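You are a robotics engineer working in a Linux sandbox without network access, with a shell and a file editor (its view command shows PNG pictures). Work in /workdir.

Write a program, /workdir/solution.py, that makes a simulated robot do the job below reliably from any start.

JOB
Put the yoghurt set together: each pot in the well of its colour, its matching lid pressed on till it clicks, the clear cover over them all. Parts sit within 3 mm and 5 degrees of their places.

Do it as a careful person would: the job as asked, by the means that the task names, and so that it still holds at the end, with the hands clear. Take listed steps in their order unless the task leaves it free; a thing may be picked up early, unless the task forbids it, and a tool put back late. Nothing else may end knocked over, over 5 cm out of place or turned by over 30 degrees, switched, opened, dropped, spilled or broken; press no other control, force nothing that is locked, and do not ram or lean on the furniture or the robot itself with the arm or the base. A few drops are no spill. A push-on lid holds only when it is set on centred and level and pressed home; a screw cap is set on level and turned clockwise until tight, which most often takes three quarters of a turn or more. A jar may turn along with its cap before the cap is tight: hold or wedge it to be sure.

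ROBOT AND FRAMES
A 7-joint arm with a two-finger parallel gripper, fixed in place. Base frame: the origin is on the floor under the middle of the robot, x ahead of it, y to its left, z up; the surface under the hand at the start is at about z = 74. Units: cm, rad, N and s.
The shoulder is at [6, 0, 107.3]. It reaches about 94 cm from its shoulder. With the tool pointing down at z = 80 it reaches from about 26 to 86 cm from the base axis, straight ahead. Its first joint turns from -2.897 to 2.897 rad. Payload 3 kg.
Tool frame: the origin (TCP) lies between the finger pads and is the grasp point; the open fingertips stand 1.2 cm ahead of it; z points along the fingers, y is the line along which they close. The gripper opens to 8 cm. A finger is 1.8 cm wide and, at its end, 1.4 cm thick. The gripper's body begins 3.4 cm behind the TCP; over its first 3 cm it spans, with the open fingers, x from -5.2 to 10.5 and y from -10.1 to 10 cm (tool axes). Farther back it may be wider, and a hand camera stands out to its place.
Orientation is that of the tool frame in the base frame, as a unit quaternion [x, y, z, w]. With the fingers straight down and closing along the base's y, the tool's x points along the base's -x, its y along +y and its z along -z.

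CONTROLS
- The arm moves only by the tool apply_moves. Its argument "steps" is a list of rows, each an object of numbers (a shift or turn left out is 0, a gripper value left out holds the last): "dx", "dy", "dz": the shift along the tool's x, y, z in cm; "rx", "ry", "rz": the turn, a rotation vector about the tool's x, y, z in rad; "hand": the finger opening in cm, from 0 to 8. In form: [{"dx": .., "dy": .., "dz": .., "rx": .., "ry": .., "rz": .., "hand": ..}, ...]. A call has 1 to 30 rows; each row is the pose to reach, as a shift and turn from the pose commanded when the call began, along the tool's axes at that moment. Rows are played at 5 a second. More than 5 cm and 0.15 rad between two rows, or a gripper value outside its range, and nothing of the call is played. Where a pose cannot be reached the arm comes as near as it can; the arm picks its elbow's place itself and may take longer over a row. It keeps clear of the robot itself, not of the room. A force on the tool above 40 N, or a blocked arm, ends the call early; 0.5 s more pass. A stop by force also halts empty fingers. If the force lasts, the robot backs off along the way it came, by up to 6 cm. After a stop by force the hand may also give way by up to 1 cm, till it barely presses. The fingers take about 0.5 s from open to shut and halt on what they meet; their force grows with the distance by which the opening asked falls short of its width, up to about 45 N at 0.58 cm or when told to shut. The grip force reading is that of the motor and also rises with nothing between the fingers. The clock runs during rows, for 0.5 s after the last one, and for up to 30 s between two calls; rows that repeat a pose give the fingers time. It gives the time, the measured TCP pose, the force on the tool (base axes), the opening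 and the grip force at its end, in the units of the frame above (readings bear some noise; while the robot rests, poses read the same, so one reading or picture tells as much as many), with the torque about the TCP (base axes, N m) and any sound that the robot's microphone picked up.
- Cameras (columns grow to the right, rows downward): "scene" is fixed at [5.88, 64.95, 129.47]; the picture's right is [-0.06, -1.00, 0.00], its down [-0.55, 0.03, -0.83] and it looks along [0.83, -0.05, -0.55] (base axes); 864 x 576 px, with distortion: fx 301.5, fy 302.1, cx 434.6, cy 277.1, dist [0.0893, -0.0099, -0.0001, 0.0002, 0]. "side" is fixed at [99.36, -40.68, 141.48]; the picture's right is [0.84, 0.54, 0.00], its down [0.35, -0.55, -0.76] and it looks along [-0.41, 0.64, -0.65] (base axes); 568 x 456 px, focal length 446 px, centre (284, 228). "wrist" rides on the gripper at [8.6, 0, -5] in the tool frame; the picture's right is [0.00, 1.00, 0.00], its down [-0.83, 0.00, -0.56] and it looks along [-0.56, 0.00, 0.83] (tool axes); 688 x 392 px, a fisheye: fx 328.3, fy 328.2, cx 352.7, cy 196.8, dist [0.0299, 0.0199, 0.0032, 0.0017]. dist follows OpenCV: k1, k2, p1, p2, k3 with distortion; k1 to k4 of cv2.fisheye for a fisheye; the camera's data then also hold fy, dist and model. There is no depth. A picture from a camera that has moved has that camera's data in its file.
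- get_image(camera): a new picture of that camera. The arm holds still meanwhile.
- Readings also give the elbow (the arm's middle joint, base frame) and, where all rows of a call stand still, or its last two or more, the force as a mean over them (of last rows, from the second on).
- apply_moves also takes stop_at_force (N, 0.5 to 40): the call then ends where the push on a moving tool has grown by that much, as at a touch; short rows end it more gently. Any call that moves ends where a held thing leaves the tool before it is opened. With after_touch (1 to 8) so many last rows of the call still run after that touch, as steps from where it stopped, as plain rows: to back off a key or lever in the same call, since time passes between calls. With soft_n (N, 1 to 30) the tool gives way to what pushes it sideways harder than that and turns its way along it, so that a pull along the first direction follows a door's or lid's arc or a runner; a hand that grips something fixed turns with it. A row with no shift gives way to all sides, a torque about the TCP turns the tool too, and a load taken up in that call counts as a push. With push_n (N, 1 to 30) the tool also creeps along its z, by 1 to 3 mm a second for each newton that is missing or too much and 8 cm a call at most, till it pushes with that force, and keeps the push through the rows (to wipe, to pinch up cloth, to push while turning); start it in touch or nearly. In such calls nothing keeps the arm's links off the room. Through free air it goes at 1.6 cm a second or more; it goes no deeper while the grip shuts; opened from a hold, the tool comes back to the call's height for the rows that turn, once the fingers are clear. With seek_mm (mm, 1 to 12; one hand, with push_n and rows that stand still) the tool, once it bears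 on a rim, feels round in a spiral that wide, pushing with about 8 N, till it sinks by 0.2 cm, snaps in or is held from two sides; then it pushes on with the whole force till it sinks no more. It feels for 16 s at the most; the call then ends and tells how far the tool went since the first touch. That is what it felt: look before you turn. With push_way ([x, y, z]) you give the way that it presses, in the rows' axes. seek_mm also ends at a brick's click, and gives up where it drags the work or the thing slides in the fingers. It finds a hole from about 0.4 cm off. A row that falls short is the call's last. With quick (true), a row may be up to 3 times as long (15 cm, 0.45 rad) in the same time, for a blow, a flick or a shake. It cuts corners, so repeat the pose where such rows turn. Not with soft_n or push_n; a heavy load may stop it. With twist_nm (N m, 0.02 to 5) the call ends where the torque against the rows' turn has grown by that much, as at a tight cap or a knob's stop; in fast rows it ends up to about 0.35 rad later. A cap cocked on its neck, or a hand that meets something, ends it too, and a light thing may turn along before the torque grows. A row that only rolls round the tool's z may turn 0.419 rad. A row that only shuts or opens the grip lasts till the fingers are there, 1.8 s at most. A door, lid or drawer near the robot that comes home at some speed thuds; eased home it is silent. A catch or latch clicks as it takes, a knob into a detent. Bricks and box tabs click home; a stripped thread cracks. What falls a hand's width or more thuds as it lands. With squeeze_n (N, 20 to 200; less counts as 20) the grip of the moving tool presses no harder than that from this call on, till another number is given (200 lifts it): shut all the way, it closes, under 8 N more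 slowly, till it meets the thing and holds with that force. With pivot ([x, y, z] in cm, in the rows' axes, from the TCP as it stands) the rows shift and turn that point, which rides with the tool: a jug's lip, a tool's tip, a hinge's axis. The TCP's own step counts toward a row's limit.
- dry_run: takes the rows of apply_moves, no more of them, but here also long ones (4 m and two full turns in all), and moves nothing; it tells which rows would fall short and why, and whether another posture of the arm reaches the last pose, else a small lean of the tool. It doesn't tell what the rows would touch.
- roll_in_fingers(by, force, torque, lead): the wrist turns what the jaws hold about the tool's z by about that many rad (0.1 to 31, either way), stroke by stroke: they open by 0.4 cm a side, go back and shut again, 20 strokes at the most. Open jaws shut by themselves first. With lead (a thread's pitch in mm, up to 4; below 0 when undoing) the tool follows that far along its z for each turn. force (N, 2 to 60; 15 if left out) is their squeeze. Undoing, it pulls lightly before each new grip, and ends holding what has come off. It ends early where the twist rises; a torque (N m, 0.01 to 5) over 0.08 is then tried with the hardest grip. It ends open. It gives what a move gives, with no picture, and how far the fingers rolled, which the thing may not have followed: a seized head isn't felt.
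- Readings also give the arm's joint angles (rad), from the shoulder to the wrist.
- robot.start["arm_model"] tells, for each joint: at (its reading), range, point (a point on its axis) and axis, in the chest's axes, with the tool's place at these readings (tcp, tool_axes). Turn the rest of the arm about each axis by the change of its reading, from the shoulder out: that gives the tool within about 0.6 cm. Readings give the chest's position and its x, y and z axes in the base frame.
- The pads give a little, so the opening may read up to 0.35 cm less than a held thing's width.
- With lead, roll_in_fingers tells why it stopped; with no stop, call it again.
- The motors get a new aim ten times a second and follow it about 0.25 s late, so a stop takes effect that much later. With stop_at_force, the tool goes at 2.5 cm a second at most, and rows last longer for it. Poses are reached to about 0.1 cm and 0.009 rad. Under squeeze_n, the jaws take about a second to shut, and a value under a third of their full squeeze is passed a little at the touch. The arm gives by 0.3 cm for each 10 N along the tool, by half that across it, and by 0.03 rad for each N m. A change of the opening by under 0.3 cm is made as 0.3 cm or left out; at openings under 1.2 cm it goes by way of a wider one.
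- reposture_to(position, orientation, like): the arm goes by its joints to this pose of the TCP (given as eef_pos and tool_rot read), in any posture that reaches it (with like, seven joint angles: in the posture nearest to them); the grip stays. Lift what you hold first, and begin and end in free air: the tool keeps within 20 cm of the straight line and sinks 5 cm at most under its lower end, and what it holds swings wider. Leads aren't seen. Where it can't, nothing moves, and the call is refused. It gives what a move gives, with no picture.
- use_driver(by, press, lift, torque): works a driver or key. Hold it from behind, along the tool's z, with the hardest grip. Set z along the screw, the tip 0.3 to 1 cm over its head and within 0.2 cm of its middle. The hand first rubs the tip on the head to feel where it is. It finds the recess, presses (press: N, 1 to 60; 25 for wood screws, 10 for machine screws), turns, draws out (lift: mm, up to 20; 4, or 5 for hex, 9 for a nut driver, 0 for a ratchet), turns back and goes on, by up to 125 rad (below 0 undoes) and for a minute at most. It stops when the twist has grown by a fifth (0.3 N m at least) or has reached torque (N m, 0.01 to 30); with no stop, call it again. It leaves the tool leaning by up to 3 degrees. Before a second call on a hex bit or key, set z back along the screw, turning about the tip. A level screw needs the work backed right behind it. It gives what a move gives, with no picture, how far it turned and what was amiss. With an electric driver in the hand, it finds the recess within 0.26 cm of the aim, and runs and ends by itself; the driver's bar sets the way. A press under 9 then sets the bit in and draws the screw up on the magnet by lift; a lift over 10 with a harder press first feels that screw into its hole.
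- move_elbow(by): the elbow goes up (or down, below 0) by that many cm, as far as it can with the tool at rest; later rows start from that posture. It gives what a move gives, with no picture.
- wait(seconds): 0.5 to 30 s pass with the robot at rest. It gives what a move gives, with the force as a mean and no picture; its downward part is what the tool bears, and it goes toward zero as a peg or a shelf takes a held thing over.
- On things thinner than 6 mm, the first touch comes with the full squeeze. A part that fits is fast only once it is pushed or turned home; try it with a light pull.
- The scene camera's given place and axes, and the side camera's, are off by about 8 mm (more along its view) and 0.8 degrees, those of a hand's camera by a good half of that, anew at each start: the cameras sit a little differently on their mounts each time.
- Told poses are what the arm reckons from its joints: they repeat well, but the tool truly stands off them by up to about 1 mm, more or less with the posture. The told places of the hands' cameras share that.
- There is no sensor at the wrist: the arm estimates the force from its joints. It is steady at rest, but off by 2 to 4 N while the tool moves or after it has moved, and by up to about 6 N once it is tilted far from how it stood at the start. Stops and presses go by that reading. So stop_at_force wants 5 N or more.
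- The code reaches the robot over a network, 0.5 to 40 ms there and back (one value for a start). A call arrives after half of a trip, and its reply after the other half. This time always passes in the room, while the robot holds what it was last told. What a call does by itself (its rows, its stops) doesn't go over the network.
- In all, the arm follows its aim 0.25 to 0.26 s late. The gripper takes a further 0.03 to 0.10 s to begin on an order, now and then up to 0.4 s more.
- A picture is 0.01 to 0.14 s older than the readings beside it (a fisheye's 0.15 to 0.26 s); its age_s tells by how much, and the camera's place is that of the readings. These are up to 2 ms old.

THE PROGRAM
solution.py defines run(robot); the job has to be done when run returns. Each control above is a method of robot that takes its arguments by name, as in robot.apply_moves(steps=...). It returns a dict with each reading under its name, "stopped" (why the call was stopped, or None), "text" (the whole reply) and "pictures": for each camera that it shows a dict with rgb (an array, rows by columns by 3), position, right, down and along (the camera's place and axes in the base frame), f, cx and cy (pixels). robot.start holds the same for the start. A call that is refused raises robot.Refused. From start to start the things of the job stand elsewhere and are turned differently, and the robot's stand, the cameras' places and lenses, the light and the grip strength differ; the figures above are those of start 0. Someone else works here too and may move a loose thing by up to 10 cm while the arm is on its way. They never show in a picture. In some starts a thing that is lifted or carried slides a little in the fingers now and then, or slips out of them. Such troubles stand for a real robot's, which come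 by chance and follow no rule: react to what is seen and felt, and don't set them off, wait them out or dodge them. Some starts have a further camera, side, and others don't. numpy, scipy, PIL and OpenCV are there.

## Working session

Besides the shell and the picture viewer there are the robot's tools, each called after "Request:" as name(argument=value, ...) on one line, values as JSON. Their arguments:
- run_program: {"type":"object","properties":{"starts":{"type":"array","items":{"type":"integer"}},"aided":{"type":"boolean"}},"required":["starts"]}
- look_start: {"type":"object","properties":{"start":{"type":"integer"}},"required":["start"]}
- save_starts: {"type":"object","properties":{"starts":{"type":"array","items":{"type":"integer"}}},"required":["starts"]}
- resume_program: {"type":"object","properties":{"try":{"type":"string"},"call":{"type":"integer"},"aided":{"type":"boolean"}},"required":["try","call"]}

Start 0 reads:
clock: 0.0
eef_pos: [18.07, 36.62, 101.07]
tool_rot: [-0.001, 1.0, 0.0, 0.0]
force: [0.0, 0.0, 0.0]
wrist_torque: [0.0, 0.0, 0.0]
grip_width: 8.0
grip_force: 0.1
joint angles: [1.225, -0.419, 0.028, 2.67, 0.014, 0.89, 1.239]
elbow: [3.99, -4.93, 139.51]
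chest position: [0.0, -0.0, 107.31]
chest axes: [[1.0, 0.0, 0.0], [0.0, 1.0, 0.0], [0.0, 0.0, 1.0]]
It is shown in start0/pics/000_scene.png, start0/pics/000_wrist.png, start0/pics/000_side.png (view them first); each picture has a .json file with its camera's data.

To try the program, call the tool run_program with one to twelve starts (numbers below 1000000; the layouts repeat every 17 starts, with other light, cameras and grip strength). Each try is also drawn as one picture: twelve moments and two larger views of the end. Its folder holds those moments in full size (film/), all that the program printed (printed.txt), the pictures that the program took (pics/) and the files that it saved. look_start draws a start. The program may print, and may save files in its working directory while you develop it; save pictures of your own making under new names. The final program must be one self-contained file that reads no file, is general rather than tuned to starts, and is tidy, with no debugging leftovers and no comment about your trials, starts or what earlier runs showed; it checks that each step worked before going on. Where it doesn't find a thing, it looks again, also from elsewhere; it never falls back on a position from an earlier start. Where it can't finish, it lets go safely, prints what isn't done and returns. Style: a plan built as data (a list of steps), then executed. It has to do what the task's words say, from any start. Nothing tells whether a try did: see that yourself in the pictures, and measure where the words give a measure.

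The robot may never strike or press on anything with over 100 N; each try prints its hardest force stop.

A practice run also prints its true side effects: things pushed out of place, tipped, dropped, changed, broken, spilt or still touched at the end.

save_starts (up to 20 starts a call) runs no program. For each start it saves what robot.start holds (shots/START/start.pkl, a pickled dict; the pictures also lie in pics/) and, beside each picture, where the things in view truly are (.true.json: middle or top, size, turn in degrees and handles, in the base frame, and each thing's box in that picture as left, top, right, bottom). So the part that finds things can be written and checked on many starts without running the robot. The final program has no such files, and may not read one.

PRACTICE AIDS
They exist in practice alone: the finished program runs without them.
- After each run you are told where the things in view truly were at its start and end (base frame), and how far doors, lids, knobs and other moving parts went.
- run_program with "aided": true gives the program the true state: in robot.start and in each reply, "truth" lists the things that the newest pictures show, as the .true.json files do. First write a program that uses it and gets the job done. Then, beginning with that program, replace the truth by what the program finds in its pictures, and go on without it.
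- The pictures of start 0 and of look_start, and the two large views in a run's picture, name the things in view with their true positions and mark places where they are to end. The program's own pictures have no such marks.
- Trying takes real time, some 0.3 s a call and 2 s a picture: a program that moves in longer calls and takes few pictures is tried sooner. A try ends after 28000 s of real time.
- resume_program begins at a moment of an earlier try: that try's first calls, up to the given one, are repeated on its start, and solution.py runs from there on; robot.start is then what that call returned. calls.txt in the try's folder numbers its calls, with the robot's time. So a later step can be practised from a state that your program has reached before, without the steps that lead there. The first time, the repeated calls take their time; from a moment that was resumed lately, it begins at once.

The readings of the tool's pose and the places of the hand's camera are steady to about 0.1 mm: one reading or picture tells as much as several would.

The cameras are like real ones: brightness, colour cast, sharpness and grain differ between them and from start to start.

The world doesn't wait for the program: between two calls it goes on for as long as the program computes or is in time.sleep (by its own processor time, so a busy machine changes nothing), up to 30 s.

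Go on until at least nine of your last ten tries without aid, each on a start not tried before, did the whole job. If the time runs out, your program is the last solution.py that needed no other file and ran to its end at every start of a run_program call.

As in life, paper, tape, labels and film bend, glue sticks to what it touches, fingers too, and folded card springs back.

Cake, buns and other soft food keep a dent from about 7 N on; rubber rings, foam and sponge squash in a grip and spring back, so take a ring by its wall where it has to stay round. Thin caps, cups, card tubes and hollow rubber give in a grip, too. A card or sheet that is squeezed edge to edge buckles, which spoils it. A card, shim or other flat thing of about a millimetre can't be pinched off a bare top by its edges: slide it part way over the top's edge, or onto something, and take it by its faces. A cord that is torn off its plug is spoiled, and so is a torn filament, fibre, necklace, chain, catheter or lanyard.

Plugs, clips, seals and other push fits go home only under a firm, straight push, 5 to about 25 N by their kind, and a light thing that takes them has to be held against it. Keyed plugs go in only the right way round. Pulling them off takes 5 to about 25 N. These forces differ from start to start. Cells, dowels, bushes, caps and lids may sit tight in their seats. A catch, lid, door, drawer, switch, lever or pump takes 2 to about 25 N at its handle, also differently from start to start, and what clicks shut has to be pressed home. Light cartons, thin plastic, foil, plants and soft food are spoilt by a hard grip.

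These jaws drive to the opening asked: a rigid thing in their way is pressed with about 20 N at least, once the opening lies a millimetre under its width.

```bash
cd /workdir; ls -laR . | head -50; for f in start0/pics/*.json; do echo $f; cat $f; echo; done; nproc; free -g; python3 -c "import cv2, scipy, numpy; print(cv2.__version__, scipy.__version__, numpy.__version__)"
```

```text
.:
total 16
drwxr-xr-x  4 agent agent 4096 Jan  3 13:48 .
drwxr-xr-x 22 root  root  4096 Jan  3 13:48 ..
drwxr-xr-x  2 agent agent 4096 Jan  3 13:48 pics
drwxr-xr-x  3 agent agent 4096 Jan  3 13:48 start0

./pics:
total 8
drwxr-xr-x 2 agent agent 4096 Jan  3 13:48 .
drwxr-xr-x 4 agent agent 4096 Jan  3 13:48 ..

./start0:
total 12
drwxr-xr-x 3 agent agent 4096 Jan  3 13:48 .
drwxr-xr-x 4 agent agent 4096 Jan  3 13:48 ..
drwxr-xr-x 2 agent agent 4096 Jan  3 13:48 pics

./start0/pics:
total 1452
drwxr-xr-x 2 agent agent   4096 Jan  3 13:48 .
drwxr-xr-x 3 agent agent   4096 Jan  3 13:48 ..
-rw-r--r-- 1 agent agent    275 Jan  1  1970 000_scene.json
-rw-r--r-- 1 agent agent 658654 Jan  1  1970 000_scene.png
-rw-r--r-- 1 agent agent    196 Jan  1  1970 000_side.json
-rw-r--r-- 1 agent agent 422918 Jan  1  1970 000_side.png
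-rw-r--r-- 1 agent agent    265 Jan  1  1970 000_wrist.json
-rw-r--r-- 1 agent agent 380541 Jan  1  1970 000_wrist.png
start0/pics/000_scene.json
{"position": [5.88, 64.95, 129.47], "right": [-0.0565, -0.9984, 0.0], "down": [-0.5507, 0.0311, -0.8342], "along": [0.8328, -0.0471, -0.5515], "f": 301.5, "cx": 434.6, "cy": 277.1, "fy": 302.1, "dist": [0.0893, -0.0099, -0.0001, 0.0002, 0], "model": "radial", "age_s": 0.048}
start0/pics/000_side.json
{"position": [99.36, -40.68, 141.48], "right": [0.8448, 0.5351, 0.0], "down": [0.3466, -0.5473, -0.7618], "along": [-0.4076, 0.6436, -0.6478], "f": 445.9, "cx": 284.0, "cy": 228.0, "age_s": 0.035}
start0/pics/000_wrist.json
{"position": [9.39, 36.43, 106.15], "right": [-0.0036, 1.0, -0.0001], "down": [0.8274, 0.003, 0.5616], "along": [0.5616, 0.0019, -0.8274], "f": 328.3, "cx": 352.7, "cy": 196.8, "fy": 328.2, "dist": [0.0299, 0.0199, 0.0032, 0.0017], "model": "fisheye", "age_s": 0.2}
2
               total        used        free      shared  buff/cache   available
Mem:               3           0           3           0           0           3
Swap:              0           0           0
4.12.0 1.16.1 2.3.5
```

View /workdir/start0/pics/000_scene.png

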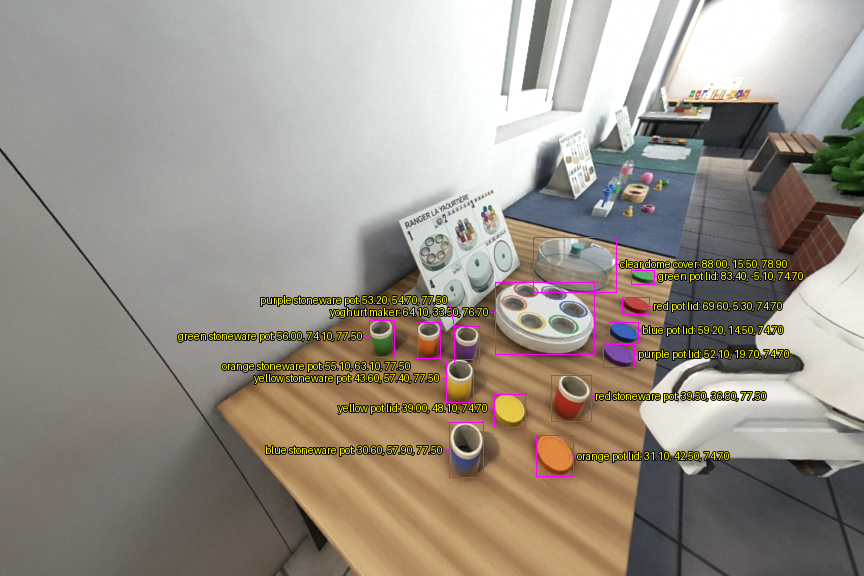

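View /workdir/start0/pics/000_wrist.png

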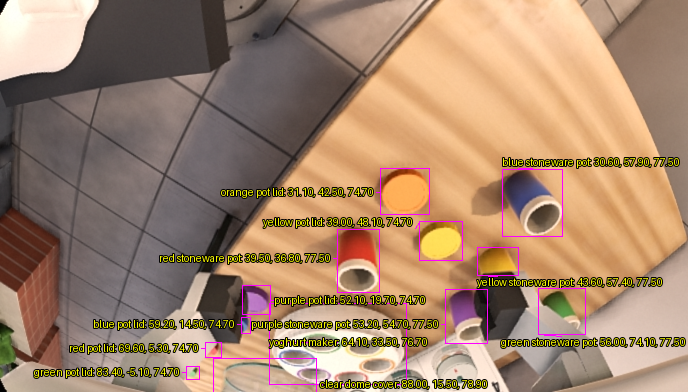

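View /workdir/start0/pics/000_side.png

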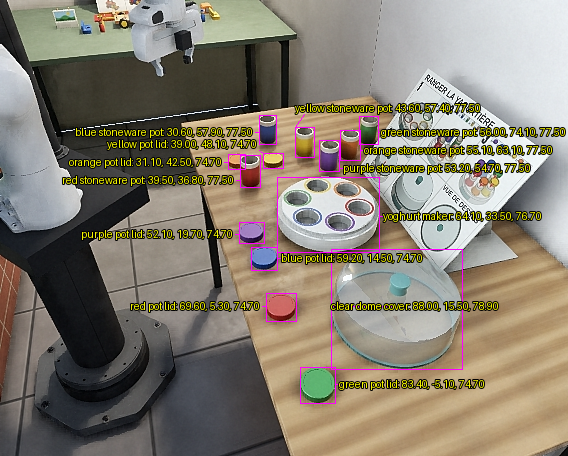

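Request:
save_starts(starts=[0,1,2,3,4,5,6,7,8,9,10,11,12,13,14,15,16])

```text
shots/0: start.pkl, pics/000_scene.true.json, pics/000_wrist.true.json, pics/000_side.true.json
shots/1: start.pkl, pics/000_scene.true.json, pics/000_wrist.true.json, pics/000_side.true.json
shots/2: start.pkl, pics/000_scene.true.json, pics/000_wrist.true.json, pics/000_side.true.json
shots/3: start.pkl, pics/000_scene.true.json, pics/000_wrist.true.json, pics/000_side.true.json
shots/4: start.pkl, pics/000_scene.true.json, pics/000_wrist.true.json, pics/000_side.true.json
shots/5: start.pkl, pics/000_scene.true.json, pics/000_wrist.true.json, pics/000_side.true.json
shots/6: start.pkl, pics/000_scene.true.json, pics/000_wrist.true.json, pics/000_side.true.json
shots/7: start.pkl, pics/000_scene.true.json, pics/000_wrist.true.json, pics/000_side.true.json
shots/8: start.pkl, pics/000_scene.true.json, pics/000_wrist.true.json, pics/000_side.true.json
shots/9: start.pkl, pics/000_scene.true.json, pics/000_wrist.true.json, pics/000_side.true.json
shots/10: start.pkl, pics/000_scene.true.json, pics/000_wrist.true.json, pics/000_side.true.json
shots/11: start.pkl, pics/000_scene.true.json, pics/000_wrist.true.json, pics/000_side.true.json
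shots/12: start.pkl, pics/000_scene.true.json, pics/000_wrist.true.json, pics/000_side.true.json
shots/13: start.pkl, pics/000_scene.true.json, pics/000_wrist.true.json, pics/000_side.true.json
shots/14: start.pkl, pics/000_scene.true.json, pics/000_wrist.true.json, pics/000_side.true.json
shots/15: start.pkl, pics/000_scene.true.json, pics/000_wrist.true.json, pics/000_side.true.json
shots/16: start.pkl, pics/000_scene.true.json, pics/000_wrist.true.json, pics/000_side.true.json
```

```bash
cd /workdir; ls -R shots/0 shots/1; cat shots/0/pics/000_scene.true.json; python3 -c "
import pickle
d=pickle.load(open('shots/0/start.pkl','rb'))
for k,v in d.items():
    if k=='pictures':
        for c,p in v.items(): print(c,{a:(b if a!='rgb' else b.shape) for a,b in p.items()})
    else: print(k,v)
"
```

```text
shots/0:
pics
start.pkl

shots/0/pics:
000_scene.json
000_scene.png
000_scene.true.json
000_side.json
000_side.png
000_side.true.json
000_wrist.json
000_wrist.png
000_wrist.true.json

shots/1:
pics
start.pkl

shots/1/pics:
000_scene.json
000_scene.png
000_scene.true.json
000_side.json
000_side.png
000_side.true.json
000_wrist.json
000_wrist.png
000_wrist.true.json
{"time_s": 0.0, "things": [{"name": "yoghurt maker", "centre": [64.1, 33.5, 76.7], "size": [23.6, 23.6, 5.5], "yaw": 139.0, "tilt": 0, "foot_top_z": [74.0, 79.5], "box": [495, 282, 594, 354]}, {"name": "red stoneware pot", "centre": [39.5, 36.8, 77.5], "size": [5.0, 5.0, 7.0], "yaw": -168.0, "tilt": 0, "foot_top_z": [74.0, 81.0], "box": [551, 375, 591, 421]}, {"name": "orange stoneware pot", "centre": [55.1, 63.1, 77.5], "size": [5.0, 5.0, 7.0], "yaw": 166.0, "tilt": 0, "foot_top_z": [74.0, 81.0], "box": [417, 322, 440, 358]}, {"name": "yellow stoneware pot", "centre": [43.6, 57.4, 77.5], "size": [5.0, 5.0, 7.0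], "yaw": 57.0, "tilt": 0, "foot_top_z": [74.0, 81.0], "box": [446, 359, 473, 402]}, {"name": "green stoneware pot", "centre": [56.0, 74.1, 77.5], "size": [5.0, 5.0, 7.0], "yaw": 102.0, "tilt": 0, "foot_top_z": [74.0, 81.0], "box": [369, 320, 394, 357]}, {"name": "blue stoneware pot", "centre": [30.6, 57.9, 77.5], "size": [5.0, 5.0, 7.0], "yaw": 120.0, "tilt": 0, "foot_top_z": [74.0, 81.0], "box": [449, 422, 483, 477]}, {"name": "purple stoneware pot", "centre": [53.2, 54.7, 77.5], "size": [5.0, 5.0, 7.0], "yaw": 45.0, "tilt": 0, "foot_top_z": [74.0, 81.0], "box": [454, 326, 479, 363]}, {"name": "clear dome cover", "centre": [88.0, 15.5, 78.9], "size": [22.7, 22.7, 9.8], "yaw": -46.0, "tilt": 0, "foot_top_z": [74.0, 83.8], "box": [533, 237, 616, 292]}, {"name": "red pot lid", "centre": [69.6, 5.3, 74.7], "size": [5.6, 5.6, 1.5], "yaw": 111.0, "tilt": 0, "foot_top_z": [74.0, 75.5], "box": [622, 297, 649, 314]}, {"name": "orange pot lid", "centre": [31.1, 42.5, 74.7], "size": [5.6, 5.6, 1.5], "yaw": 145.0, "tilt": 0, "foot_top_z": [74.0, 75.5], "box": [536, 435, 573, 476]}, {"name": "yellow pot lid", "centre": [39.0, 48.1, 74.7], "size": [5.6, 5.6, 1.5], "yaw": -31.0, "tilt": 0, "foot_top_z": [74.0, 75.5], "box": [494, 394, 525, 427]}, {"name": "green pot lid", "centre": [83.4, -5.1, 74.7], "size": [5.6, 5.6, 1.5], "yaw": 114.0, "tilt": 0, "foot_top_z": [74.0, 75.5], "box": [631, 270, 654, 284]}, {"name": "blue pot lid", "centre": [59.2, 14.5, 74.7], "size": [5.6, 5.6, 1.5], "yaw": -137.0, "tilt": 0, "foot_top_z": [74.0, 75.5], "box": [609, 322, 638, 343]}, {"name": "purple pot lid", "centre": [52.1, 19.7, 74.7], "size": [5.6, 5.6, 1.5], "yaw": 58.0, "tilt": 0, "foot_top_z": [74.0, 75.5], "box": [603, 344, 634, 367]}]}stopped None
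text clock: 0.0
eef_pos: [18.07, 36.62, 101.07]
tool_rot: [-0.001, 1.0, 0.0, 0.0]
force: [0.0, 0.0, 0.0]
wrist_torque: [0.0, 0.0, 0.0]
grip_width: 8.0
grip_force: 0.1
joint angles: [1.225, -0.419, 0.028, 2.67, 0.014, 0.89, 1.239]
elbow: [3.99, -4.93, 139.51]
chest position: [0.0, -0.0, 107.31]
chest axes: [[1.0, 0.0, 0.0], [0.0, 1.0, 0.0], [0.0, 0.0, 1.0]]
clock 0.0
eef_pos [18.07, 36.62, 101.07]
tool_rot [-0.001, 1.0, 0.0, 0.0]
force [0.0, 0.0, 0.0]
wrist_torque [0.0, 0.0, 0.0]
grip_width 8.0
grip_force 0.1
joint angles [1.225, -0.419, 0.028, 2.67, 0.014, 0.89, 1.239]
elbow [3.99, -4.93, 139.51]
chest position [0.0, -0.0, 107.31]
chest axes [[1.0, 0.0, 0.0], [0.0, 1.0, 0.0], [0.0, 0.0, 1.0]]
scene {'position': array([  5.88,  64.95, 129.47]), 'right': array([-0.0565, -0.9984,  0.    ]), 'down': array([-0.5507,  0.0311, -0.8342]), 'along': array([ 0.8328, -0.0471, -0.5515]), 'f': 301.5, 'cx': 434.6, 'cy': 277.1, 'fy': 302.1, 'dist': array([ 0.0893, -0.0099, -0.0001,  0.0002,  0.    ]), 'model': 'radial', 'age_s': 0.048, 'rgb': (576, 864, 3)}
wrist {'position': array([  9.39,  36.43, 106.15]), 'right': array([-3.6e-03,  1.0e+00, -1.0e-04]), 'down': array([0.8274, 0.003 , 0.5616]), 'along': array([ 0.5616,  0.0019, -0.8274]), 'f': 328.3, 'cx': 352.7, 'cy': 196.8, 'fy': 328.2, 'dist': array([0.0299, 0.0199, 0.0032, 0.0017]), 'model': 'fisheye', 'age_s': 0.2, 'rgb': (392, 688, 3)}
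side {'position': array([ 99.36, -40.68, 141.48]), 'right': array([0.8448, 0.5351, 0.    ]), 'down': array([ 0.3466, -0.5473, -0.7618]), 'along': array([-0.4076,  0.6436, -0.6478]), 'f': 445.9, 'cx': 284.0, 'cy': 228.0, 'age_s': 0.035, 'rgb': (456, 568, 3)}
arm_model {'at': [1.22609, -0.41836, 0.02705, 2.66966, 0.01396, 0.89029, 1.23971], 'range': [[-2.86234, 2.86234], [-1.72788, 1.72788], [-2.86234, 2.86234], [0.10472, 3.03687], [-2.86234, 2.86234], [-0.57596, 3.12414], [-3.64774, 2.07694]], 'point': [[6.0, 0.0, 0.0], [6.0, 0.0, 0.0], [1.66, -12.08, 28.88], [4.0, -4.91, 32.23], [15.2, 28.28, 14.47], [15.2, 28.28, 14.47], [18.05, 36.61, 3.77]], 'axis': [[0.0, 0.0, 1.0], [-0.9412, 0.338, 0.0], [-0.1373, -0.3823, 0.9138], [-0.9492, 0.3145, -0.011], [0.251, 0.7355, -0.6293], [-0.9465, 0.3228, -0.0002], [0.0002, -0.0002, -1.0]], 'slides': [False, False, False, False, False, False, False], 'tcp': [18.05, 36.61, -6.23], 'tool_axes': [[-1.0, -0.0024, -0.0002], [-0.0024, 1.0, -0.0002], [0.0002, -0.0002, -1.0]]}
```

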